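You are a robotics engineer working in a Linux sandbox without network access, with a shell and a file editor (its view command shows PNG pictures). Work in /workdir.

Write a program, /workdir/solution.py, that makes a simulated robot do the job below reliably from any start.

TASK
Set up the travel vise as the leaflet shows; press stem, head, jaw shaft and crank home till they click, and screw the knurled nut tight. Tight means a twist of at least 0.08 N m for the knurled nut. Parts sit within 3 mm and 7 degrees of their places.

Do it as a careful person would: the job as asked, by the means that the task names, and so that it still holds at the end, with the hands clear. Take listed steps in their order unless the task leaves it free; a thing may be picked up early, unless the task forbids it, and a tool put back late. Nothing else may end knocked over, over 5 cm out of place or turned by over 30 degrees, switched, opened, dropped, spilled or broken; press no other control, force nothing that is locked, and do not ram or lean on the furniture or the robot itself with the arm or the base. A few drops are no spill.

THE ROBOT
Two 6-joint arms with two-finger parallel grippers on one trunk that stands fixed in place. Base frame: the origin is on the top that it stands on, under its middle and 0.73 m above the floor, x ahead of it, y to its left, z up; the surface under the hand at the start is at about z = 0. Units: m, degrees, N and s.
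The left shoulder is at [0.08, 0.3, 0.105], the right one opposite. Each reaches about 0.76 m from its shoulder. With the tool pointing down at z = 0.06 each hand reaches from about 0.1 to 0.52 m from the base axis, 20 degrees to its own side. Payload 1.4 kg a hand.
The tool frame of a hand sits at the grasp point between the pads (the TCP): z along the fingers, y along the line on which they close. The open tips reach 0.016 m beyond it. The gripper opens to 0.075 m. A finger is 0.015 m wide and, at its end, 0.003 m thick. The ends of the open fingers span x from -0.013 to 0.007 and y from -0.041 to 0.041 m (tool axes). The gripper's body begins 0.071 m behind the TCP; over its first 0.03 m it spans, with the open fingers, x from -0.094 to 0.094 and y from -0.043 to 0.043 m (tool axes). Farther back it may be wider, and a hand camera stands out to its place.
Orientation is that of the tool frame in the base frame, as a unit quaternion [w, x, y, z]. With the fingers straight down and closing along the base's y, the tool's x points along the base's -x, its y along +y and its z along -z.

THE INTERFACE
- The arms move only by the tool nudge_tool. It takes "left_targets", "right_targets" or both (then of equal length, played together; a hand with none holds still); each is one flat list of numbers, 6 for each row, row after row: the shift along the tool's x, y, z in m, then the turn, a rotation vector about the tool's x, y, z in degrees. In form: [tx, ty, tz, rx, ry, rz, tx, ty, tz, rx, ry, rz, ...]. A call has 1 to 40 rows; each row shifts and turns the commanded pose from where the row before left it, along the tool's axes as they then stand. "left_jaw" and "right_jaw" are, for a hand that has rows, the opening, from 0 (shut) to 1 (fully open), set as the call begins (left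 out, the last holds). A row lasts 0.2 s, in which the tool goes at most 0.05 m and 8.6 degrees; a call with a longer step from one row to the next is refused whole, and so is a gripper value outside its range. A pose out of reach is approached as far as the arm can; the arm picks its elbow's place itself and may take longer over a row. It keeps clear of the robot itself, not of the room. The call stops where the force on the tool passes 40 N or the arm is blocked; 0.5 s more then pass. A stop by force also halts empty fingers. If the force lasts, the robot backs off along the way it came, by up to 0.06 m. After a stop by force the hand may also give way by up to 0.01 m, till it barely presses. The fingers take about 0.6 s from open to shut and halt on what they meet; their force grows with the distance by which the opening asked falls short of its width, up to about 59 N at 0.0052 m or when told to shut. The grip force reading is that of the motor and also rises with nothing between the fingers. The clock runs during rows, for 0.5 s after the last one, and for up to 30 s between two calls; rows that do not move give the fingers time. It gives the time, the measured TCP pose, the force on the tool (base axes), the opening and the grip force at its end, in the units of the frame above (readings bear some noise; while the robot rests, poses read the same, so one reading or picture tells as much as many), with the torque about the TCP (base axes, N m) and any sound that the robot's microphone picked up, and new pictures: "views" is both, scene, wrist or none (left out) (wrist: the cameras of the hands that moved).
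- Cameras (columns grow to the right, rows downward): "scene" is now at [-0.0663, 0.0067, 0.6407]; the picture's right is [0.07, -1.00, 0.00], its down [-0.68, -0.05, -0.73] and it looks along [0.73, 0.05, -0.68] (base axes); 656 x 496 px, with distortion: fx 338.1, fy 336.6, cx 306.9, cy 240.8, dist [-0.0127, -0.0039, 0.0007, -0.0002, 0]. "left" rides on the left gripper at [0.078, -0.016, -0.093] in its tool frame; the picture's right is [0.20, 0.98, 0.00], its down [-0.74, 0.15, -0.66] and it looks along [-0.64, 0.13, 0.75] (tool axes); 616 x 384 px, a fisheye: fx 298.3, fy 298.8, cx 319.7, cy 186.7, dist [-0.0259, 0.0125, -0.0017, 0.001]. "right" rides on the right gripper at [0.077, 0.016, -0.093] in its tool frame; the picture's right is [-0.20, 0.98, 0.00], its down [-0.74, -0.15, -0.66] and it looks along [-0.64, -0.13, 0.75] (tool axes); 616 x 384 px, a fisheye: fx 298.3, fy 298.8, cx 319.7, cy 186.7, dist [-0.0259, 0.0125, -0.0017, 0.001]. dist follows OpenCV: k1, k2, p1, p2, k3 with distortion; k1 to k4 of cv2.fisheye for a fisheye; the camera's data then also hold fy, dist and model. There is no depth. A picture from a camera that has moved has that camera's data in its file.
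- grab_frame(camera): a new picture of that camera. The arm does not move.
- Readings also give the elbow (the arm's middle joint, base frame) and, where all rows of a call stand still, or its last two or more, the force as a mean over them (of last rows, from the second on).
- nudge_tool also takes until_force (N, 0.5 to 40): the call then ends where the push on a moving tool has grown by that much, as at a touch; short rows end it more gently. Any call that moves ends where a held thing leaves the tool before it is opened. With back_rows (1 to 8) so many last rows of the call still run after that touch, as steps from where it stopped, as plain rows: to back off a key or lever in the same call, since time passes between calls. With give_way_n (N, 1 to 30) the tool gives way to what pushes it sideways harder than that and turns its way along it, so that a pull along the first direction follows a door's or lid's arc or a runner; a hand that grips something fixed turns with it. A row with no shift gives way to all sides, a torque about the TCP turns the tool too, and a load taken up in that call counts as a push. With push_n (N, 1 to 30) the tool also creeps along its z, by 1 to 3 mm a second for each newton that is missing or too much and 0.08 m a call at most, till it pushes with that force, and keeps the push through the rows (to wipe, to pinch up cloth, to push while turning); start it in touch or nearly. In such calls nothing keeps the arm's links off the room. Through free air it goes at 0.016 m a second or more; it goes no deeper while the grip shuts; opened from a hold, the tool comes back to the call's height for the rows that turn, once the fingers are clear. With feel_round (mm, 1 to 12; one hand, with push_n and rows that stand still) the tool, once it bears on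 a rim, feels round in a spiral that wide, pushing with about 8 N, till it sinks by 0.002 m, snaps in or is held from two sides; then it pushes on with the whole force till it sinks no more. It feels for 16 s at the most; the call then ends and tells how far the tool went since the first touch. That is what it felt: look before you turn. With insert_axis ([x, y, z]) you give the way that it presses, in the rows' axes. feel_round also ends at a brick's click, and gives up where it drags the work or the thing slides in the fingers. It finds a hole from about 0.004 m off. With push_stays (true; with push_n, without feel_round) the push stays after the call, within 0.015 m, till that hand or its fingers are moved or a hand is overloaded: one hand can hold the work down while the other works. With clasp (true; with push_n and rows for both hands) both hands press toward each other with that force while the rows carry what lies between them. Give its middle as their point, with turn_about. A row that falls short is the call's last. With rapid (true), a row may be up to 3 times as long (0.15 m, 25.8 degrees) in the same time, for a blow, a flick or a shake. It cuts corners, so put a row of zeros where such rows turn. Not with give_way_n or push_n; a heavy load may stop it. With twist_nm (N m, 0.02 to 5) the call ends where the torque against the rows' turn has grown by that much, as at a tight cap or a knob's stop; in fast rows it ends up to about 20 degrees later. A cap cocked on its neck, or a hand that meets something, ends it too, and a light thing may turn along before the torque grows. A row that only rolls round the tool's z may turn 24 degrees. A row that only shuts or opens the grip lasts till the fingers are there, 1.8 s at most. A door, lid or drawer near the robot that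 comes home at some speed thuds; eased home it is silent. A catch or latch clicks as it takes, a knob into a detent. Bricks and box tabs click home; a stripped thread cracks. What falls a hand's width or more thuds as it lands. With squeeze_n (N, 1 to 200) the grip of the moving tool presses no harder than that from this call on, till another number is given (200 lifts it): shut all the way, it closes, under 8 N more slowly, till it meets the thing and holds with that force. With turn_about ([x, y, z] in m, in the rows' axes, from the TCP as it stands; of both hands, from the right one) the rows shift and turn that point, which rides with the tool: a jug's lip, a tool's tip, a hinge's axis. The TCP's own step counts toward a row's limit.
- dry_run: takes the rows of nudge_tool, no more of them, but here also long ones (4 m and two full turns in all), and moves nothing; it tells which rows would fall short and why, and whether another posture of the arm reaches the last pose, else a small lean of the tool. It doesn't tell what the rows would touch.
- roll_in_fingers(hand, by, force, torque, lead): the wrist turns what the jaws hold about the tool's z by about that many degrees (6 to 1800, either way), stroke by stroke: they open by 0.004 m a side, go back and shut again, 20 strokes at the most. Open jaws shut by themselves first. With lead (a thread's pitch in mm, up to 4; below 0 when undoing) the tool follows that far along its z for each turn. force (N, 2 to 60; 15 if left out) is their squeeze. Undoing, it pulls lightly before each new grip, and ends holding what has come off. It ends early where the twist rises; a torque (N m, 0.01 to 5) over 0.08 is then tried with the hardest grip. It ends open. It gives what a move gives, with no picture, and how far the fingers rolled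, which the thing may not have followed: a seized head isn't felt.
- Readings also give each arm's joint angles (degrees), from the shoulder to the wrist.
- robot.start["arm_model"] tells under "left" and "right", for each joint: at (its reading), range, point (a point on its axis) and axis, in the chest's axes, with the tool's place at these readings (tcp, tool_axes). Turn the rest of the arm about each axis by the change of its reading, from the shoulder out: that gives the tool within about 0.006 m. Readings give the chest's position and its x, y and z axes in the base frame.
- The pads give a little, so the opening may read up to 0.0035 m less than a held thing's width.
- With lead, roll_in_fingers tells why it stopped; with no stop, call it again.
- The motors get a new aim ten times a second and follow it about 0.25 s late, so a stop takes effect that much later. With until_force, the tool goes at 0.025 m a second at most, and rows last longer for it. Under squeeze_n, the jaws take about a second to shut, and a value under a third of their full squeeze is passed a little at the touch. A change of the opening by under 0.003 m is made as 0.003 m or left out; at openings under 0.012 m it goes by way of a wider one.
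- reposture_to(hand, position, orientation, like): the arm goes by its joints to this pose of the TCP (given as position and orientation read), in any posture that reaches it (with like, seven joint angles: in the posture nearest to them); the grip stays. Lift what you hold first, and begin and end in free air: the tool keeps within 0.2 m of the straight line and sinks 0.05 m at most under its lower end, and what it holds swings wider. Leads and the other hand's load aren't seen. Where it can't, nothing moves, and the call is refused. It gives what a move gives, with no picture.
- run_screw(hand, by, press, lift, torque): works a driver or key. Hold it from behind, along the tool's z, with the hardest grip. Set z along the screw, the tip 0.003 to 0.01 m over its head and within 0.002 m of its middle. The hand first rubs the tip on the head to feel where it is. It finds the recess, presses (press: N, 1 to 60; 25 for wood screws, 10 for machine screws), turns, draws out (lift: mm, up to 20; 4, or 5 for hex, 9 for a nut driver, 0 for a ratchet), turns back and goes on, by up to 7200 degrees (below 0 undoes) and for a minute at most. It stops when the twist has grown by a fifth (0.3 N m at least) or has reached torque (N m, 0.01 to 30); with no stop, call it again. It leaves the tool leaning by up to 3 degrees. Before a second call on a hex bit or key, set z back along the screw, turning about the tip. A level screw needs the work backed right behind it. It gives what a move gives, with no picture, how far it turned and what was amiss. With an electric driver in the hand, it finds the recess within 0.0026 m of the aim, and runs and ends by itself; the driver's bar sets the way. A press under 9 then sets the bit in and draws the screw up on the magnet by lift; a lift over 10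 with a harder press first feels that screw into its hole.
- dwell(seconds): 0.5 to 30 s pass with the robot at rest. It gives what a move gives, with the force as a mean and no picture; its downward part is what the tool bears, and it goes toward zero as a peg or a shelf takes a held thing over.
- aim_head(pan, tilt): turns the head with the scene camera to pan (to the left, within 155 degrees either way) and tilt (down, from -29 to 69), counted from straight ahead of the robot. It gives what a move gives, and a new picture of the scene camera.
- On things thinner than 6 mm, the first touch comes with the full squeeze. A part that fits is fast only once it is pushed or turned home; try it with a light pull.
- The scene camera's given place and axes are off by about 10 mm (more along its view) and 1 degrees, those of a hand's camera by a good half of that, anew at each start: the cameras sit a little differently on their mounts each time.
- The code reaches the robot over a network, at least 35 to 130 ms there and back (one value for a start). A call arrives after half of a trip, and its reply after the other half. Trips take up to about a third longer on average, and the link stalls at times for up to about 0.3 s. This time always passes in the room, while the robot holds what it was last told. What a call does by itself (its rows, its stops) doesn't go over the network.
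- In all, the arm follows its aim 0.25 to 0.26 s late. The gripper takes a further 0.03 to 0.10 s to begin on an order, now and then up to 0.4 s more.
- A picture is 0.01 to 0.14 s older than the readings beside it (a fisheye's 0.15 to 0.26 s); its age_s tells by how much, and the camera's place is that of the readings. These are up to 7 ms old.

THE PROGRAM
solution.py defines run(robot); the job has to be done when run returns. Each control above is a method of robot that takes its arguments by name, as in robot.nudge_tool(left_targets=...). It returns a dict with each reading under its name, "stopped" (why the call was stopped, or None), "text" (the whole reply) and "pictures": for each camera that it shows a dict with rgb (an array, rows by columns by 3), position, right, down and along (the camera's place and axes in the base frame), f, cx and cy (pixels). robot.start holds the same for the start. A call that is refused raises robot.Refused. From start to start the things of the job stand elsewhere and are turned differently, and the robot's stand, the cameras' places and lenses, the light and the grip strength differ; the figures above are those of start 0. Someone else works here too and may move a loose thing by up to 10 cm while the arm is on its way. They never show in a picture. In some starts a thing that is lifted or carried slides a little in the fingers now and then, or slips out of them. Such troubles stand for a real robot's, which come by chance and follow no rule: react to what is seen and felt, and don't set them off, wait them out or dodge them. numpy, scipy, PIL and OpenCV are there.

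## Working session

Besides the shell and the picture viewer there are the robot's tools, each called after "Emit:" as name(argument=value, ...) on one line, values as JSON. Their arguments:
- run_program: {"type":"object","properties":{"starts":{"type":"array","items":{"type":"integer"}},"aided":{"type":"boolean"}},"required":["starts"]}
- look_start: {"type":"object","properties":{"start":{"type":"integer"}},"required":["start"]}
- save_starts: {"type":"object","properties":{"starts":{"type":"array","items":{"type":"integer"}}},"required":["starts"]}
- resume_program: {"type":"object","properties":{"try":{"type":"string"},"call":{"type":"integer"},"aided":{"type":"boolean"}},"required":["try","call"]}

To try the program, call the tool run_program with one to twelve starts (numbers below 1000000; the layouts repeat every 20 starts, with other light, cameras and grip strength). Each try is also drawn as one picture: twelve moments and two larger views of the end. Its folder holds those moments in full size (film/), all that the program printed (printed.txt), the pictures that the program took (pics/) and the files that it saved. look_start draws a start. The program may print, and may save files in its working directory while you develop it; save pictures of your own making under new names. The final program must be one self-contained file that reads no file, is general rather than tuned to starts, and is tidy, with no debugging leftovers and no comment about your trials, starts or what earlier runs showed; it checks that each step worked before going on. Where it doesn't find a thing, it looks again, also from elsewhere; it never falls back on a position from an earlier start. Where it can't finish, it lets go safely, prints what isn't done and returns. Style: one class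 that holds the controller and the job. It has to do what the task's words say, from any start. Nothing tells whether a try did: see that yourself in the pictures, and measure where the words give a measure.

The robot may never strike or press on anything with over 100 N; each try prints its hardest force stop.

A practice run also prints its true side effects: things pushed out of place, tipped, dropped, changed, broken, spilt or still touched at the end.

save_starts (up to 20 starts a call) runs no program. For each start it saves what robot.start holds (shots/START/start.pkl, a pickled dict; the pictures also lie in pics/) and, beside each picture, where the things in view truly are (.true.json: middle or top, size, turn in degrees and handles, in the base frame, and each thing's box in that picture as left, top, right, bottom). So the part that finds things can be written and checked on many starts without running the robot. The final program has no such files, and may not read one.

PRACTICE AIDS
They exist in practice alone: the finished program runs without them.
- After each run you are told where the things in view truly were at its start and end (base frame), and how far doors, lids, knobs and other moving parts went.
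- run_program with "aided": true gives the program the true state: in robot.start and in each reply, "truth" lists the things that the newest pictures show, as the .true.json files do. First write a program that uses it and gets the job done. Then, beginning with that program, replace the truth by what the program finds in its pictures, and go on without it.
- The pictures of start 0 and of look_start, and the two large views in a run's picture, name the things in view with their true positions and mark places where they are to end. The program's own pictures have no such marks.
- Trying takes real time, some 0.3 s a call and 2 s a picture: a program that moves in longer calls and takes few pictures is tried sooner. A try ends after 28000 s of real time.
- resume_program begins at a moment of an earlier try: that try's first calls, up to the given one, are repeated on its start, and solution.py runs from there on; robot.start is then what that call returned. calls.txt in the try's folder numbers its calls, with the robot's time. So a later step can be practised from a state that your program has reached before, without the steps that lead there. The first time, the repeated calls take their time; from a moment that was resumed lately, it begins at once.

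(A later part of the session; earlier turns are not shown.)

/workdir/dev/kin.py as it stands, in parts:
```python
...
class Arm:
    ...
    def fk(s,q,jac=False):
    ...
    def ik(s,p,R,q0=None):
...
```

```bash
cd /workdir; sed -n 1,50p runs/004_start0/printed.txt | cut -c1-110; cat > dev/show.py <<'EOF'
import pickle,cv2,numpy as np,sys
def tile(ims,n):
    ims=list(ims)
    while len(ims)%n: ims.append(ims[0]*0)
    return np.vstack([np.hstack(ims[i:i+n]) for i in range(0,len(ims),n)])
def gam(im,g=0.7): return (255*(im/255.)**g).astype(np.uint8)
EOF
python3 -c "
import sys; sys.path.insert(0,'dev')
from show import *
d=pickle.load(open('runs/004_start0/log.pkl','rb'))
for n in ['vise head','knurled nut','jaw shaft','sight screen','vise pedestal','rotary crank','bobbin rest','brass sleeve','square stem']:
    ims=[]
    for l in d['log']:
        if l.get('name')==n:
            p=l['rep']['pictures'][l['h']]; im=p['rgb'][::-1,::-1,::-1]
            if n in('vise head','rotary crank','knurled nut','brass sleeve'): ims.append(gam(cv2.resize(im[130:384,170:430],None,fx=2,fy=2,interpolation=cv2.INTER_CUBIC)))
            else: ims.append(gam(im))
    cv2.imwrite('v/p_%s.png'%n.split()[1],tile(ims,3))
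"
```

```text
right err [ 0.9  1.2 -0.8] [0.  0.5 0. ] None [0.6, 0.5, 0.1] 1.8 
0 1 [ 0.9  1.2 -0.9] [0.3, 0.5, 0.8] [0.2, 3.2, 0.0, 100.5, 76.8, 90.0, 0.2]
0 1 [ 0.9  1.2 -0.9] [0.3, 0.7, 1.1] [0.2, 3.2, 0.0, 100.5, 76.8, 90.0, 0.2]
0 1 [ 1.   1.2 -1. ] [-0.7, 0.3, 0.2] [0.2, 3.2, 0.0, 100.5, 76.8, 90.0, 0.2]
0 1 [ 1.   1.2 -0.9] [-0.3, 0.7, -0.4] [0.2, 3.2, 0.0, 100.5, 76.8, 90.0, 0.2]
0 1 [ 2.7  1.  -0.6] [-1.7, -0.1, -0.8] [0.2, 3.4, 0.0, 100.1, 76.8, 90.0, 0.2]
0 1 [ 3.7  0.9 -0.4] [-2.6, 0.6, -1.1] [0.1, 3.6, 0.0, 99.8, 76.8, 90.0, 0.1]
0 1 [5.7 0.7 0.5] [-2.5, 0.1, -1.9] [0.1, 3.9, 0.0, 99.3, 76.9, 90.0, 0.1]
0 1 [6.  1.5 0. ] [-1.8, 0.5, -1.3] [0.3, 4.1, 0.0, 99.3, 76.9, 90.0, 0.1]
0 -1 [6.2 0.7 0.1] [0.0, 0.2, 0.5] [0.2, 4.1, 0.0, 99.2, 76.9, 90.0, 0.1]
0 -1 [6.1 1.1 0.2] [1.9, 0.8, 0.6] [0.3, 4.1, 0.0, 99.2, 76.9, 90.0, 0.1]
0 -1 [ 4.6  0.5 -1.2] [1.4, -0.2, 0.4] [0.1, 3.9, 0.0, 99.7, 76.7, 90.0, 0.1]
0 -1 [ 3.9  1.1 -0.5] [2.2, -0.3, 0.5] [0.2, 3.7, 0.0, 99.8, 76.8, 90.0, 0.1]
0 -1 [ 4.   0.8 -0.6] [-0.3, 0.8, -0.3] [0.2, 3.7, 0.0, 99.8, 76.8, 90.0, 0.1]
0 -1 [ 2.2  0.7 -0.8] [1.2, 0.4, 0.8] [0.1, 3.4, 0.0, 100.2, 76.8, 90.0, 0.1]
0 -1 [ 2.   1.8 -0.5] [2.2, -0.1, 0.0] [0.3, 3.2, 0.0, 100.3, 76.8, 90.0, 0.1]
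0 -1 [ 1.4  0.5 -0.1] [0.1, -0.4, 0.0] [0.1, 3.1, 0.0, 100.3, 76.8, 90.0, 0.1]
0 -1 [ 1.5  0.5 -0.2] [0.3, -0.5, 0.0] [0.1, 3.1, 0.0, 100.3, 76.8, 90.0, 0.1]
0 -1 [-0.1  0.8  0.6] [1.0, 0.0, 0.8] [0.1, 2.6, 0.0, 100.6, 76.8, 90.0, 0.1]
0 -1 [-1.6  0.5  0.5] [0.1, 0.4, -0.4] [0.1, 2.4, 0.0, 101.0, 76.8, 90.0, 0.1]
0 -1 [-2.9  1.1  0. ] [0.1, -0.2, 0.0] [0.2, 2.2, 0.0, 101.2, 76.8, 90.0, 0.1]
0 1 [-2.8  0.9  0. ] [0.3, 0.1, 0.5] [0.2, 2.2, 0.0, 101.2, 76.8, 90.0, 0.1]
0 1 [-2.8  0.8 -0.1] [0.0, -0.4, -0.6] [0.2, 2.3, 0.0, 101.2, 76.8, 90.0, 0.1]
0 1 [-2.   0.8 -0.6] [-1.8, -0.1, -0.4] [0.2, 2.4, 0.0, 101.2, 76.7, 90.0, 0.1]
0 1 [-2.3  0.7 -0.5] [0.0, -0.1, -0.2] [0.2, 2.4, 0.0, 101.2, 76.8, 90.0, 0.1]
1 1 [-1.4  1.5 -0.5] [-0.5, 0.4, 0.0] [0.3, 2.6, 0.0, 101.0, 76.8, 90.0, 0.1]
1 1 [-1.2  2.1 -0.6] [-0.5, -0.8, 0.0] [0.4, 2.6, 0.0, 101.0, 76.8, 90.0, 0.2]
1 1 [-1.3  2.8 -0.6] [-1.1, -0.2, 0.6] [0.6, 2.7, 0.0, 101.0, 76.8, 90.0, 0.4]
1 1 [-0.4  4.   0.2] [1.2, -0.6, 0.4] [0.8, 2.6, 0.0, 100.8, 76.7, 90.0, 0.7]
1 1 [-0.5  4.9  0.1] [-0.1, -0.4, 0.3] [1.0, 2.6, 0.0, 100.8, 76.8, 90.0, 0.9]
1 1 [-0.4  4.8  0. ] [-0.6, -1.3, -0.2] [1.0, 2.6, 0.0, 100.8, 76.8, 90.0, 0.9]
1 1 [-0.5  6.9  0.2] [1.4, -0.9, 1.2] [1.4, 2.6, 0.0, 100.8, 76.8, 90.0, 1.3]
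1 1 [-0.5  8.3  0.3] [0.0, 0.5, -0.7] [1.7, 2.6, 0.0, 100.8, 76.8, 90.0, 1.5]
1 -1 [-0.4  7.8  0.3] [0.0, -0.5, -0.6] [1.6, 2.6, 0.0, 100.8, 76.8, 90.0, 1.5]
1 -1 [-0.2  7.7  0.2] [0.3, -0.4, 0.4] [1.5, 2.6, 0.0, 100.8, 76.7, 90.0, 1.5]
1 -1 [-0.1  7.1  0.1] [0.6, -0.4, 0.1] [1.4, 2.6, 0.0, 100.8, 76.7, 90.0, 1.3]
1 -1 [0.1 5.3 0.1] [1.1, -0.2, 0.5] [1.0, 2.6, 0.0, 100.8, 76.7, 90.0, 1.0]
1 -1 [-0.1  4.8  0.1] [1.2, 0.3, -0.6] [0.9, 2.6, 0.0, 100.8, 76.7, 90.0, 0.9]
1 -1 [0.  3.2 0.1] [-0.5, -1.2, 0.9] [0.7, 2.6, 0.0, 100.8, 76.7, 90.0, 0.6]
1 -1 [-0.4  2.  -0.1] [0.7, 0.5, 0.5] [0.4, 2.7, 0.0, 100.8, 76.7, 90.0, 0.4]
1 -1 [-0.4  1.1  0.2] [-0.6, 0.3, 0.6] [0.2, 2.7, 0.0, 100.8, 76.8, 90.0, 0.1]
1 -1 [-0.2  0.1  0.2] [1.0, 0.9, 0.2] [0.0, 2.6, 0.0, 100.8, 76.8, 90.0, 0.0]
1 -1 [-0.2 -0.5  0.1] [0.7, 0.5, -0.1] [-0.1, 2.7, 0.0, 100.8, 76.8, 90.0, -0.1]
1 -1 [-0.1 -1.4  0.2] [-0.8, 0.7, 0.1] [-0.3, 2.7, 0.0, 100.8, 76.8, 90.0, -0.4]
1 -1 [-0.3 -2.2  0.1] [-0.1, 0.0, 0.6] [-0.4, 2.7, 0.0, 100.8, 76.8, 90.0, -0.5]
1 1 [ 0.  -2.  -0.1] [-1.1, 0.4, 0.5] [-0.4, 2.7, 0.0, 100.8, 76.7, 90.0, -0.5]
1 1 [-0.2 -1.4 -0.1] [-0.2, -0.3, -0.4] [-0.3, 2.7, 0.0, 100.8, 76.7, 90.0, -0.4]
1 1 [-0.2 -1.  -0.1] [-0.8, 1.1, -0.4] [-0.2, 2.7, 0.0, 100.8, 76.7, 90.0, -0.4]
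1 1 [-0.1  0.3  0.1] [-0.1, -0.6, -1.1] [0.1, 2.7, 0.0, 100.8, 76.8, 90.0, 0.0]
2 1 [-0.5  0.   0.2] [0.0, -0.2, -0.4] [0.0, 2.7, 0.0, 100.7, 76.9, 90.0, 0.0]
```

View /workdir/v/p_head.png

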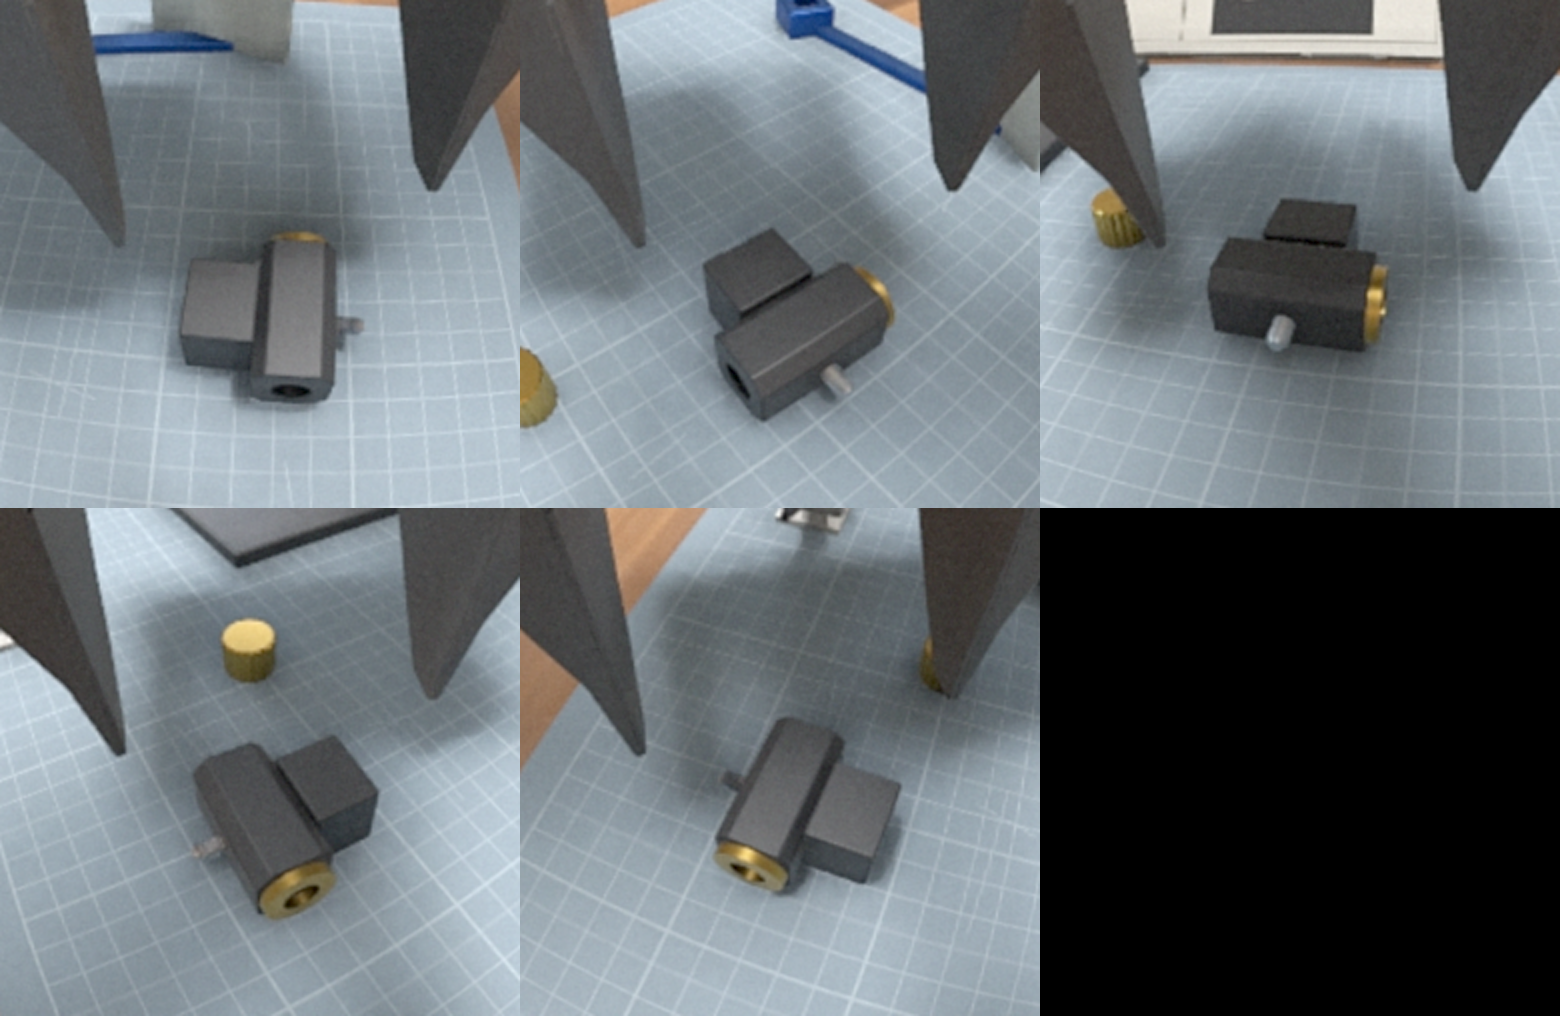

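View /workdir/v/p_shaft.png

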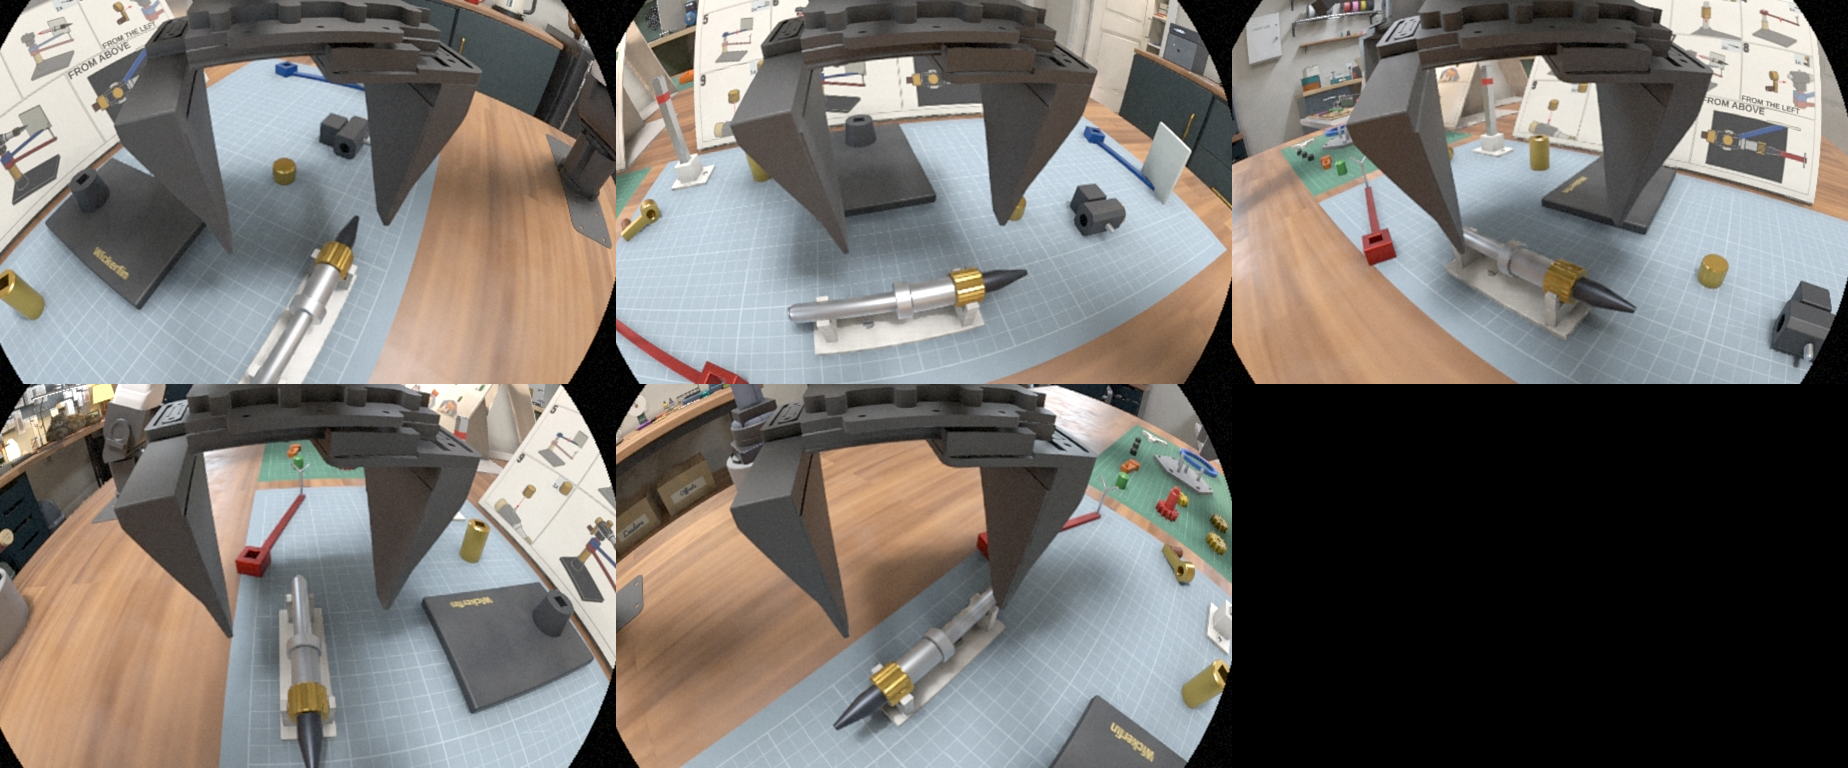

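View /workdir/v/p_crank.png

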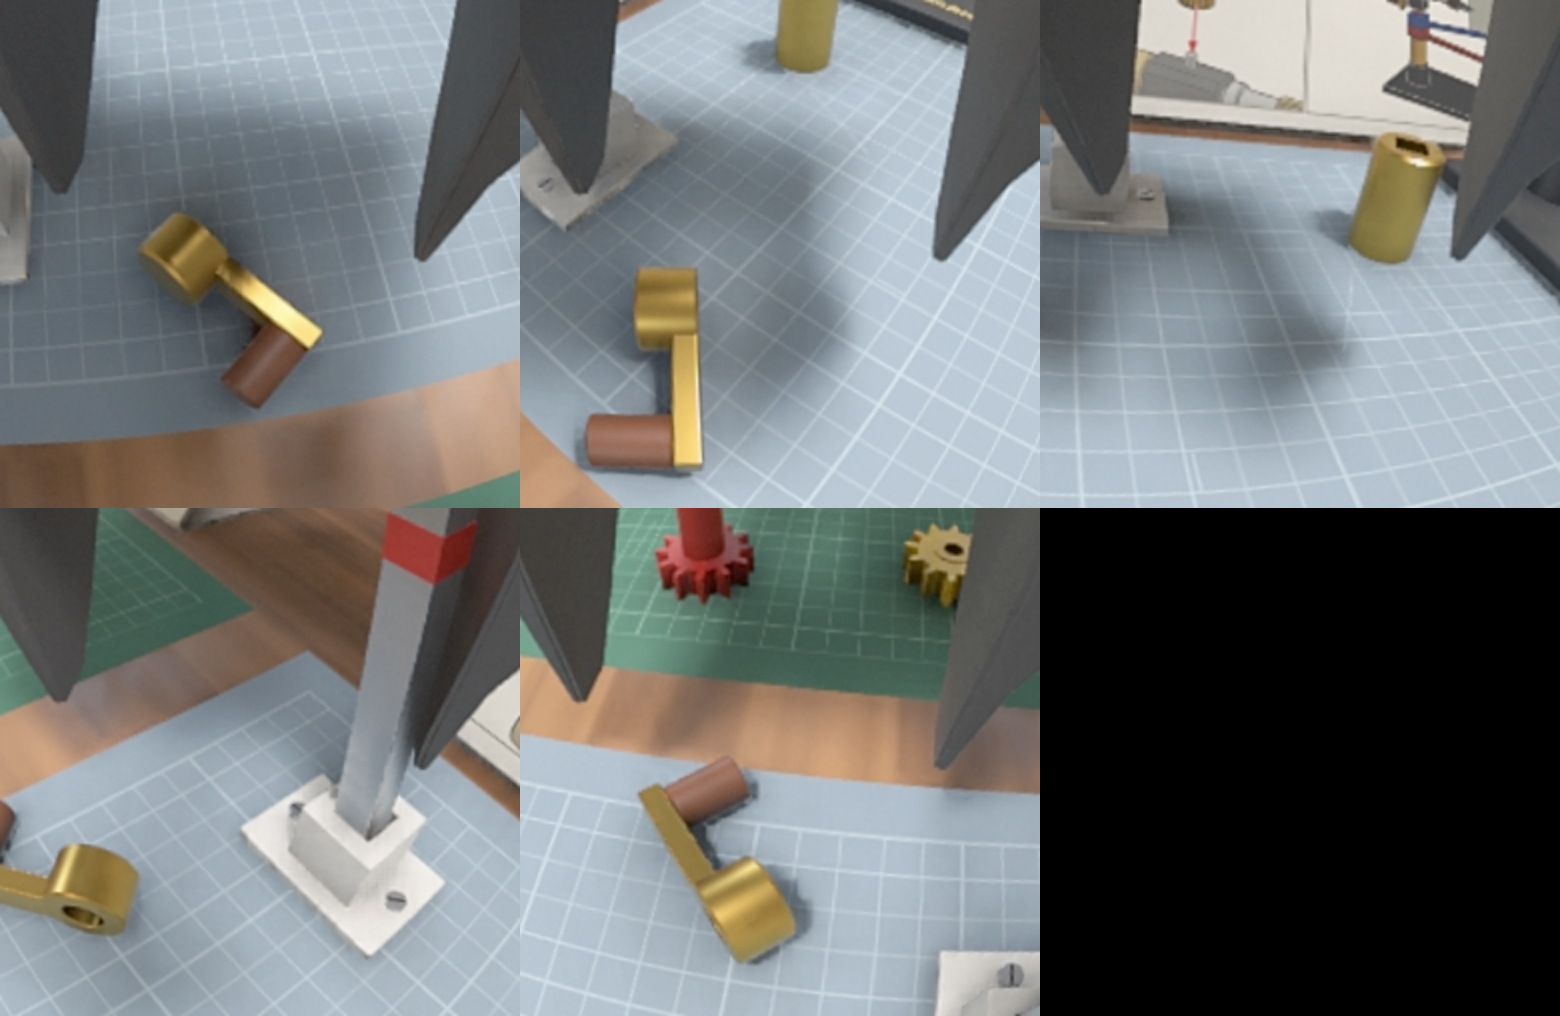

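```bash
cd /workdir; python3 -c "
import sys; sys.path.insert(0,'dev')
from show import *
a=[cv2.imread('v/p_%s.png'%n) for n in ['screen','rest','pedestal','stem']]
print([x.shape for x in a])
cv2.imwrite('v/a.png',np.vstack([a[0][:384],a[1][:384],a[2][:384],a[3][:384]]))
"
```

```text
[(768, 1848, 3), (768, 1848, 3), (384, 1848, 3), (384, 1848, 3)]
```

View /workdir/v/a.png

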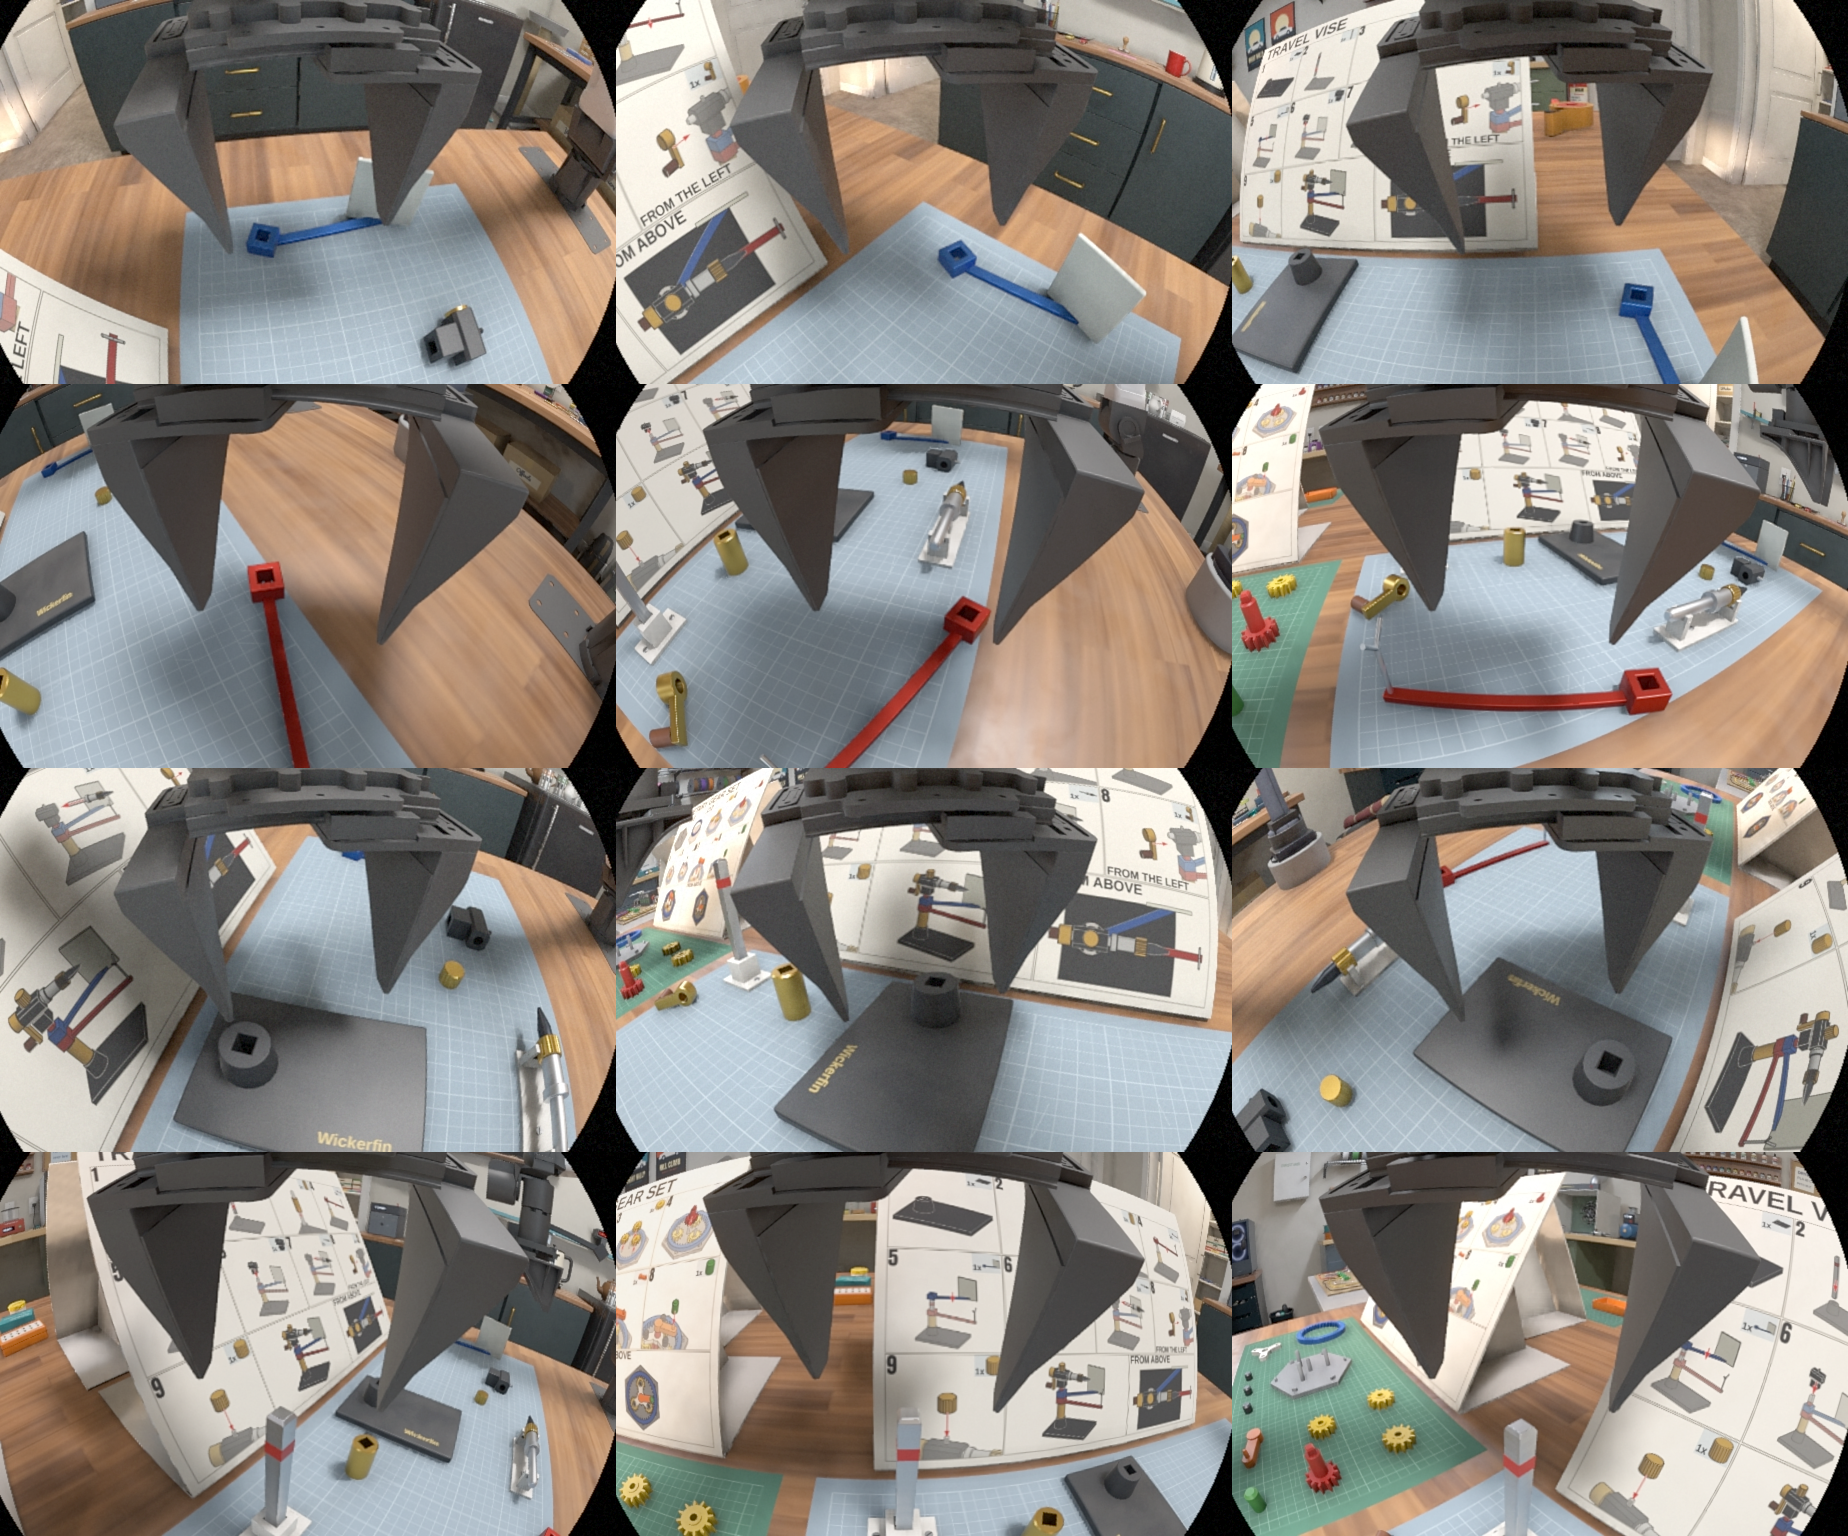

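```bash
cd /workdir; cat > dev/cam.py <<'EOF'
import numpy as np, cv2
from scipy.spatial.transform import Rotation as Rot
def rv(v): return cv2.Rodrigues(np.asarray(v,float))[0]
def lg(R): return Rot.from_matrix(R).as_rotvec()
def T(R=np.eye(3),p=(0,0,0)):
    M=np.eye(4);M[:3,:3]=R;M[:3,3]=p;return M
def inv(M): return T(M[:3,:3].T,-M[:3,:3].T@M[:3,3])
def q2R(q): return Rot.from_quat([q[1],q[2],q[3],q[0]]).as_matrix()
class Cam:
    def __init__(s,p):
        s.rgb=p['rgb']; s.fx=p['f'];s.fy=p['fy'];s.cx=p['cx'];s.cy=p['cy'];s.k=np.array(p['dist']);s.fish=p['model']=='fisheye'
        s.T=T(Rot.from_matrix(np.array([p['right'],p['down'],p['along']]).T).as_matrix(),p['position'])
    def proj(s,P):
        k=s.k
        if s.fish:
            r=np.hypot(P[...,0],P[...,1])+1e-12; t=np.arctan2(r,P[...,2]); t2=t*t
            d=t*(1+t2*(k[0]+t2*(k[1]+t2*(k[2]+t2*k[3]))))/r
            x=P[...,0]*d;y=P[...,1]*d
        else:
            x=P[...,0]/P[...,2];y=P[...,1]/P[...,2];r2=x*x+y*y;d=1+r2*(k[0]+r2*(k[1]+r2*k[4]))
            x,y=x*d+2*k[2]*x*y+k[3]*(r2+2*x*x),y*d+k[2]*(r2+2*y*y)+2*k[3]*x*y
        return np.stack([x*s.fx+s.cx,y*s.fy+s.cy],-1)
    def rays(s,uv):
        uv=np.asarray(uv,float)
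        x=(uv[...,0]-s.cx)/s.fx;y=(uv[...,1]-s.cy)/s.fy;k=s.k
        if s.fish:
            d=np.hypot(x,y)+1e-12;t=d.copy()
            for _ in range(6):
                t2=t*t;t=d/(1+t2*(k[0]+t2*(k[1]+t2*(k[2]+t2*k[3]))))
            return np.stack([x/d*np.sin(t),y/d*np.sin(t),np.cos(t)],-1)
        a,b=x,y
        for _ in range(6):
            r2=a*a+b*b;d=1+r2*(k[0]+r2*(k[1]+r2*k[4]))
            a,b=(x-2*k[2]*a*b-k[3]*(r2+2*a*a))/d,(y-k[2]*(r2+2*b*b)-2*k[3]*a*b)/d
        v=np.stack([a,b,np.ones_like(a)],-1);return v/np.linalg.norm(v,axis=-1,keepdims=True)
EOF
cat > dev/grid.py <<'EOF'
from cam import *
from scipy.optimize import minimize
def gridfit(c,T0=None,wide=True):
    T0=c.T if T0 is None else T0
    im=c.rgb.astype(np.float32); g=np.log(im.sum(2)+30)
    b=cv2.GaussianBlur(im,(0,0),2)
    m=((b[...,2]-b[...,0])/(b.sum(2)+1)>0.035)&((b[...,2]-b[...,0])/(b.sum(2)+1)<0.2)&(b[...,1]>b[...,0])&(b.sum(2)>170)
    m=cv2.erode(m.astype(np.uint8),np.ones((9,9)))>0
    r=cv2.GaussianBlur(g,(0,0),0.7)-cv2.GaussianBlur(g,(0,0),3)
    v,u=np.nonzero(m); d=c.rays(np.c_[u,v]); w=np.clip(r[v,u],-.1,.1)
    dw=d@T0[:3,:3].T; dist=-T0[2,3]/np.minimum(dw[:,2],-1e-3)
    ok=(dw[:,2]<-0.45)&(dist<0.33); d=d[ok].astype(np.float32);w=w[ok];dist=dist[ok]
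    if len(d)<3000: return None
    w=w-w.mean()
    P=(d@T0[:3,:3].T)*dist[:,None]; ctr=np.median(P,0); rad=np.linalg.norm(P-ctr,axis=1)
    def f(x,sel,hs=(1,),ph=False):
        R=(rv(np.radians(x[:3]))@T0[:3,:3]).astype(np.float32); dw=sel[0]@R.T; h=T0[2,3]*(1+x[3]*0.02)
        X=dw[:,:2]*(-h/dw[:,2:3])*np.float32(2*np.pi/0.01)
        if ph: return np.angle(sel[1]@np.exp(1j*X))
        return -sum(np.hypot(sel[1]@np.cos(X*k),sel[1]@np.sin(X*k)).sum() for k in hs)/np.abs(sel[1]).sum()
    o=np.argsort(rad)
    best=[]
    s0=o[rad[o]<0.035][::2]; sel=(d[s0],w[s0])
    for x0 in ([[0,0,z,h] for z in(-4,0,4) for h in(-3,0,3)] if wide else [[0,0,0,0]]):
        x=np.array(x0,float)
        r_=minimize(f,x,args=(sel,),method='Nelder-Mead',options=dict(initial_simplex=x+np.vstack([np.zeros(4),1.5*np.eye(4)]),xatol=.2,fatol=1e-2))
        best.append((r_.fun,tuple(r_.x)))
    x=np.array(min(best)[1])
    for R_,hs,st in[(0.055,(1,),0.8),(0.08,(1,),0.5),(0.12,(1,),0.3),(0.2,(1,2),0.1)]:
        s0=o[rad[o]<R_]; s0=s0[::max(1,len(s0)//15000)]; sel=(d[s0],w[s0])
        r_=minimize(f,x,args=(sel,hs),method='Nelder-Mead',options=dict(initial_simplex=x+np.vstack([np.zeros(4),st*np.eye(4)]),xatol=.01,fatol=1e-3)); x=r_.x
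    ph=f(x,sel,ph=True)
    M=T(rv(np.radians(x[:3]))@T0[:3,:3],T0[:3,3]); M[2,3]*=1+x[3]*0.02
    xy=-ph/(2*np.pi)*0.01
    M[:2,3]=xy+np.round((T0[:2,3]-xy)/0.01)*0.01
    return M,-r_.fun,len(d)
EOF
cat > dev/t2.py <<'EOF'
import sys,pickle; sys.path.insert(0,'/workdir/dev')
from grid import *
d=pickle.load(open('/workdir/runs/004_start0/log.pkl','rb'))
out=[]
for i,l in enumerate(d['log']):
    if 'name' not in l: continue
    h=l['h'];r=l['rep'];c=Cam(r['pictures'][h]); g=gridfit(c)
    if g is None: continue
    M,q,n=g
    tool=T(q2R(r[h+'_orientation']),r[h+'_position'])
    dr=lg(M[:3,:3]@c.T[:3,:3].T)
    print(i,h,l['name'][:10],'q %.2f'%q,'dp',np.round((M-c.T)[:3,3]*1000,1),'dr',np.round(np.degrees(dr),1),'tool',np.round(np.degrees(tool[:3,:3].T@dr),1),r[h+'_joint angles'])
    out.append((i,M,q))
pickle.dump(out,open('/workdir/v/grid004.pkl','wb'))
EOF
time python3 dev/t2.py
```

```text
73 right vise head q 1.12 dp [0.2 2.1 7.4] dr [-1.6  1.3  1.9] tool [ 1.6 -1.3 -1.9] [9.8, 8.9, 0.0, 111.9, 59.3, 89.9, 88.0]
74 right vise head q 1.11 dp [4.2 2.2 8.9] dr [-1.5  0.9  1.8] tool [ 1.5  0.1 -2.1] [16.9, 12.5, 0.0, 106.9, 54.0, 96.7, 45.0]
75 right vise head q 1.11 dp [-1.7 -3.8  7.5] dr [-1.7  0.4  1.5] tool [ 0.7  1.  -2. ] [21.5, -2.5, 0.0, 125.5, 32.3, 90.2, 0.1]
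76 right vise head q 1.09 dp [ 3.1  1.  11.3] dr [-0.7  0.7  1.8] tool [-0.8  0.8 -1.7] [26.0, 12.2, 0.0, 107.0, 53.4, 83.1, -44.7]
77 right vise head q 1.14 dp [-1.1  1.1 10.4] dr [-0.7  1.6  1.8] tool [-1.7 -0.2 -1.8] [33.8, 9.6, 0.0, 111.6, 58.7, 90.0, -87.5]
79 right knurled nu q 1.08 dp [-1.2  3.3  7. ] dr [-1.9  1.1  2.2] tool [ 1.7 -1.4 -2.2] [19.7, 20.2, 0.0, 99.8, 59.7, 90.2, 89.3]
80 right knurled nu q 1.05 dp [4.1 0.9 8.5] dr [-1.9  0.8  1.8] tool [ 1.7  0.1 -2.1] [25.9, 24.2, 0.0, 93.4, 55.5, 97.1, 46.0]
81 right knurled nu q 1.01 dp [-1.   3.6  7.5] dr [-1.8  0.3  1.6] tool [ 0.7  1.1 -2.1] [29.7, 10.0, 0.0, 114.6, 30.7, 90.2, 0.2]
82 right knurled nu q 1.08 dp [ 4.7  0.2 11.2] dr [-0.9  0.7  1.8] tool [-0.8  1.  -1.7] [33.7, 24.5, 0.0, 93.0, 55.4, 83.1, -45.5]
83 right knurled nu q 1.06 dp [-0.1  0.6 10.1] dr [-1.   1.4  1.8] tool [-1.8 -0.1 -1.8] [39.7, 21.4, 0.0, 99.1, 59.6, 89.5, -89.5]
85 right jaw shaft q 1.10 dp [-0.6  1.1  5.4] dr [-2.5  0.4  1.9] tool [ 1.8 -1.7 -1.9] [37.4, 20.1, 0.0, 95.2, 64.4, 90.2, 89.6]
86 right jaw shaft q 1.13 dp [ 3.9 -1.6  7.5] dr [-2.3  0.1  1.8] tool [ 1.9  0.  -2.2] [43.5, 24.2, 0.0, 88.8, 60.2, 96.8, 45.6]
87 right jaw shaft q 1.08 dp [ 1.6 -0.1  6.9] dr [-2.1 -0.4  1.6] tool [ 0.9  1.3 -2.1] [47.5, 9.5, 0.0, 110.4, 35.9, 90.2, 0.0]
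88 right jaw shaft q 1.04 dp [-2.3 -1.8 10.5] dr [-1.4  0.2  1.8] tool [-0.7  1.3 -1.7] [51.5, 24.2, 0.0, 89.1, 59.6, 83.0, -45.5]
89 right jaw shaft q 1.13 dp [3.  0.3 9.2] dr [-1.7  1.   1.8] tool [-2.   0.  -1.8] [57.7, 21.1, 0.0, 94.7, 64.2, 89.7, -89.7]
91 right sight scre q 1.23 dp [0.1 3.7 7.4] dr [-1.1  1.7  2.1] tool [ 1.7 -1.1 -2.1] [1.2, 26.4, 0.0, 77.0, 76.2, 90.1, 90.6]
92 right sight scre q 1.30 dp [-4.5  4.   9.5] dr [-1.2  1.4  1.8] tool [ 1.5  0.3 -2.1] [6.4, 31.4, 0.0, 69.0, 72.7, 97.0, 46.0]
93 right sight scre q 1.18 dp [-1.5 -1.3  8. ] dr [-1.3  0.9  1.5] tool [ 0.4  1.1 -1.8] [10.1, 14.2, 0.0, 95.6, 45.5, 90.4, 0.1]
94 right sight scre q 1.23 dp [ 2.2  3.6 10.8] dr [-0.3  0.9  1.7] tool [-1.   0.7 -1.6] [13.5, 31.5, 0.0, 68.9, 72.6, 82.9, -45.8]
95 right sight scre q 1.23 dp [-3.1  2.1  9.4] dr [-0.1  1.9  1.8] tool [-1.8 -0.5 -1.8] [19.4, 26.9, 0.0, 77.6, 75.7, 89.7, -90.6]
97 right vise pedes q 1.08 dp [-0.6  1.4  5.1] dr [-2.3  0.9  2. ] tool [ 1.8 -1.7 -2. ] [27.3, 52.3, 0.0, 43.5, 83.8, 90.2, 92.1]
98 right vise pedes q 1.12 dp [0.2 2.7 6.5] dr [-2.   0.2  1.5] tool [ 0.8  1.3 -2. ] [35.1, 36.6, 0.0, 72.4, 46.7, 90.0, 0.5]
99 right vise pedes q 1.11 dp [0.7 0.8 8.6] dr [-1.2  1.5  1.8] tool [-2.  -0.2 -1.8] [42.5, 53.1, 0.0, 42.0, 84.7, 89.9, -92.2]
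102 left rotary cra q 1.01 dp [ 0.5 -1.1 -0.8] dr [3.8 0.7 1.7] tool [ 2.1  3.2 -1.7] [24.0, 22.8, 0.0, 94.2, 63.2, 90.4, -89.4]
103 left rotary cra q 1.09 dp [-4.   3.2 -0.1] dr [3.  1.2 1.6] tool [-0.4  3.2 -1.7] [19.3, 26.0, 0.0, 88.1, 60.2, 80.2, -47.0]
104 left rotary cra q 1.07 dp [ 2.4  2.8 -2.4] dr [1.8 1.6 1.5] tool [-1.6  2.  -1.1] [19.2, 12.6, 0.0, 109.7, 27.7, 78.4, -4.6]
105 left rotary cra q 1.18 dp [-0.6  4.9 -7.4] dr [2.3 1.1 1.9] tool [-2.8 -0.7 -1.3] [10.6, 26.1, 0.0, 86.3, 54.1, 92.4, 46.4]
106 left rotary cra q 1.03 dp [  2.4   2.8 -13.6] dr [3.4 1.9 1.4] tool [-2.2 -3.2 -1.4] [4.2, 22.9, 0.0, 94.1, 63.1, 90.4, 89.9]
108 left bobbin res q 1.16 dp [ 0.5 -3.5 -2. ] dr [ 3.3 -0.8  2. ] tool [ 1.8  2.9 -2. ] [47.8, 3.3, 0.0, 113.7, 63.0, 90.0, -87.1]
109 left bobbin res q 1.24 dp [ 4.8 -1.3 -1.2] dr [ 3.6 -0.3  1.8] tool [-0.9  3.5 -1.6] [40.3, 6.5, 0.0, 109.0, 57.6, 83.5, -44.9]
110 left bobbin res q 1.18 dp [ 3.3 -1.2 -3.2] dr [3.  0.5 2.5] tool [-3.   2.1 -1.4] [35.1, -9.0, 0.0, 126.4, 37.9, 89.6, -0.3]
111 left bobbin res q 1.16 dp [-1.4 -3.7 -8.6] dr [3.5 0.1 1.8] tool [-3.7 -0.8 -1.2] [30.4, 6.5, 0.0, 109.2, 57.0, 96.9, 44.5]
112 left bobbin res q 1.23 dp [ -4.    3.3 -13.8] dr [3.9 0.8 1.5] tool [-2.4 -3.2 -1.5] [22.2, 3.4, 0.0, 113.6, 63.1, 90.3, 86.6]
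114 left brass slee q 1.16 dp [-0.3  2.9 -3.1] dr [3.3 0.  1.8] tool [ 2.   2.6 -1.8] [36.6, 43.7, 0.0, 57.5, 78.3, 90.0, -91.6]
115 left brass slee q 1.05 dp [ 3.9 -4.  -1.8] dr [3.5 0.4 1.8] tool [-0.6  3.5 -1.7] [31.8, 52.1, 0.0, 41.3, 79.5, 83.0, -46.6]
116 left brass slee q 1.05 dp [ 3.4 -2.3 -3.6] dr [2.8 0.9 2.4] tool [-2.8  2.2 -1.3] [28.8, 30.5, 0.0, 80.7, 44.4, 89.9, -0.2]
117 left brass slee q 1.11 dp [ -2.2  -4.8 -10. ] dr [3.6 0.5 1.8] tool [-3.8 -0.8 -1.2] [25.4, 51.9, 0.0, 41.7, 79.1, 97.0, 46.0]
118 left brass slee q 1.23 dp [ -1.1   3.8 -14.4] dr [3.4 0.6 2.3] tool [-1.8 -3.4 -1.6] [20.1, 43.8, 0.0, 55.3, 69.9, 92.5, 90.1]
120 left square ste q 1.13 dp [-4.8  4.   0.4] dr [2.8 2.  2.1] tool [-0.2  3.4 -2.2] [14.0, 31.6, 0.0, 58.9, 73.4, 70.5, -50.2]
121 left square ste q 1.25 dp [-4.6 -1.5 -2.3] dr [2.5 1.6 2.7] tool [-2.8  2.2 -1.6] [16.9, 26.4, 0.0, 68.3, 60.9, 89.9, -0.4]
122 left square ste q 1.31 dp [-1.  -1.2 -7.5] dr [3.1 0.6 2.2] tool [-3.6 -1.2 -0.8] [20.0, 32.0, 0.0, 58.5, 73.8, 109.3, 50.2]
real	0m33.285s
user	0m37.926s
sys	0m0.184s
```

```bash
cd /workdir; cat > dev/t3.py <<'EOF'
import sys,pickle; sys.path.insert(0,'/workdir/dev')
from cam import *
from kin import Arm
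from scipy.optimize import least_squares
np.set_printoptions(precision=2,suppress=True,linewidth=170)
d=pickle.load(open('/workdir/runs/004_start0/log.pkl','rb'))
G=pickle.load(open('/workdir/v/grid004.pkl','rb'))
for h in('right','left'):
    a=Arm(d['start'],h); S=[]
    for i,M,_ in G:
        l=d['log'][i]
        if l['h']!=h or i in(103,104,105,118): continue
        r=l['rep'];c=Cam(r['pictures'][h]); q=np.radians(np.array(r[h+'_joint angles'])[[0,1,3,4,5,6]])
        qp=np.radians(np.array(d['log'][i-1]['rep'][h+'_joint angles'])[[0,1,3,4,5,6]])
        p,R,J,P=a.fk(q,True); tool=T(q2R(r[h+'_orientation']),r[h+'_position'])
        qc,_=a.ik(*l['cmd'],q)
        A=J[3:].T
        # gravity torques
        pts=[((P[1]+P[2])/2,1.2,2),((P[2]+P[3])/2,1.0,3),((P[3]+P[4])/2,.4,4),(P[5],.4,5),(p-R[:,2]*0.1,.7,6)]
        tau=np.array([sum(m*9.81*np.cross(x-P[j],[0,0,-1])@A[j] for x,m,k in pts if j<k) for j in range(6)])
        S.append(dict(M=M,c=c.T,q=q,P=P,A=A,tool=tool,tau=tau,sg=np.sign(qc-q),e=qc-q,fk=(p-tool[:3,3])*1000,mount=inv(tool)@c.T))
    print(h,'fk-read',np.abs([s['fk'] for s in S]).max(0),'mount sd',np.std([s['mount'][:3,3] for s in S],0)*1000,S[0]['mount'][:3,3]*1000)
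    print('cmd-q sd',np.degrees(np.std([s['e'] for s in S],0)),'mean',np.degrees(np.mean([s['e'] for s in S],0)))
    def pred(x,s,mode):
        dq=np.radians(x[:6]+x[12:18]*s['tau']*(mode>0)+(x[18:24]*s['sg']+x[24:30]*np.tanh(s['tau']/.05))*(mode>1))
        E=np.eye(4)
        for j in range(6):
            r=rv(s['A'][j]*dq[j]); E=E@T(r,s['P'][j]-r@s['P'][j])
        return E@s['c']@T(rv(np.radians(x[6:9])),x[9:12]/1000)
    def res(x,mode,wrap):
        o=[]
        for s in S:
            Mp=pred(x,s,mode); dp=(s['M']-Mp)[:3,3]*1000
            dp[:2]-=x[30:32]
            dp[:2]=(dp[:2]+5)%10-5
            o+=list(np.degrees(lg(s['M'][:3,:3]@Mp[:3,:3].T))*4)+list(dp*[wrap,wrap,1])
        return np.r_[o,x*0.1]
    for mode in(0,1,2):
        x=least_squares(res,np.zeros(32),args=(mode,0)).x
        best=None
        for k in range(12):
            x0=x.copy(); x0[30:32]=np.random.uniform(-5,5,2); x0[9:12]+=np.random.normal(0,2,3)
            r=least_squares(res,x0,args=(mode,1),loss='soft_l1',max_nfev=25)
            if best is None or r.cost<best.cost: best=r
        x=best.x; r=res(x,mode,1)[:-32].reshape(-1,6); r[:,:3]/=4
        print(mode,'rms',r.std(0),'\n off',x[:6],'mount',x[6:12],'\n flex',x[12:18],'bl',x[18:24],x[24:30],x[30:])
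    print('tau',np.mean([s['tau'] for s in S],0),np.std([s['tau'] for s in S],0))
EOF
time python3 dev/t3.py
```

```text
right fk-read [0.46 0.56 0.47] mount sd [0.28 0.23 0.17] [ 77.56  16.13 -93.1 ]
cmd-q sd [0.17 0.44 0.44 0.31 0.25 0.23] mean [ 0.18 -0.02  0.02 -0.05 -0.   -0.09]
0 rms [0.22 0.09 0.09 1.84 2.08 0.9 ] 
 off [-0.19  0.74 -0.3   1.37  0.65 -2.31] mount [ -0.73  -0.     0.3   -3.55   2.02 -14.07] 
 flex [-0. -0.  0.  0. -0.  0.] bl [0. 0. 0. 0. 0. 0.] [0. 0. 0. 0. 0. 0.] [-0.64 -2.05]
1 rms [0.21 0.12 0.09 2.27 2.02 0.75] 
 off [-0.65 -2.33  3.    0.32  0.64 -4.85] mount [-0.63 -1.36  1.88 -1.7   6.93 -9.7 ] 
 flex [ 0.    0.11 -0.04  0.44  0.41  2.89] bl [ 0. -0.  0.  0. -0.  0.] [ 0. -0.  0.  0.  0.  0.] [3.67 7.11]
2 rms [0.21 0.06 0.06 0.27 0.34 0.58] 
 off [ 0.01 -0.13 -0.14  1.23  0.65  0.37] mount [ -0.58   1.64  -1.69   0.98   2.76 -10.71] 
 flex [ 0.    0.04  0.11 -0.05  0.86 -0.03] bl [-0.07 -0.05  0.01  0.01 -0.02 -0.07] [ 0.   -0.13 -0.14  0.24 -0.05 -0.66] [-7.84 -0.66]
tau [0.   7.93 4.97 0.15 0.   0.  ] [0.   1.6  0.16 0.15 0.21 0.  ]
left fk-read [0.48 0.62 0.49] mount sd [0.21 0.22 0.13] [ 77.12 -16.39 -94.44]
cmd-q sd [0.18 0.42 0.45 0.36 0.31 0.32] mean [-0.1  -0.12  0.34 -0.23 -0.05  0.1 ]
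0 rms [0.12 0.12 0.19 0.32 0.56 0.71] 
 off [0.63 0.21 0.06 2.   2.95 2.88] mount [-0.2  -0.35  0.62 -1.6   1.18 10.18] 
 flex [ 0. -0.  0.  0.  0.  0.] bl [-0.  0. -0.  0.  0.  0.] [0. 0. 0. 0. 0. 0.] [2.55 4.25]
1 rms [0.14 0.07 0.19 0.33 0.49 0.64] 
 off [ 0.64 -0.16 -0.01  2.03  2.95  2.78] mount [-0.21 -0.28  0.54 -1.83  0.67 10.74] 
 flex [-0.    0.02  0.02  0.51  0.13  0.56] bl [-0. -0.  0.  0. -0.  0.] [ 0.  0.  0.  0. -0.  0.] [-6.94  4.01]
2 rms [0.13 0.09 0.15 0.37 0.44 0.61] 
 off [ 0.57  0.01 -0.19  2.14  2.95  2.85] mount [-0.2  -0.31  0.57 -1.76  1.06 10.29] 
 flex [-0.    0.01  0.1   0.56  0.25  0.03] bl [-0.07  0.04  0.05  0.02 -0.   -0.07] [ 0.    0.01 -0.19 -0.25 -0.01  0.55] [2.9  3.94]
tau [ 0.    8.03  5.03  0.18 -0.02  0.  ] [0.   2.3  0.17 0.16 0.19 0.  ]
real	0m54.091s
user	0m54.234s
sys	0m0.040s
```

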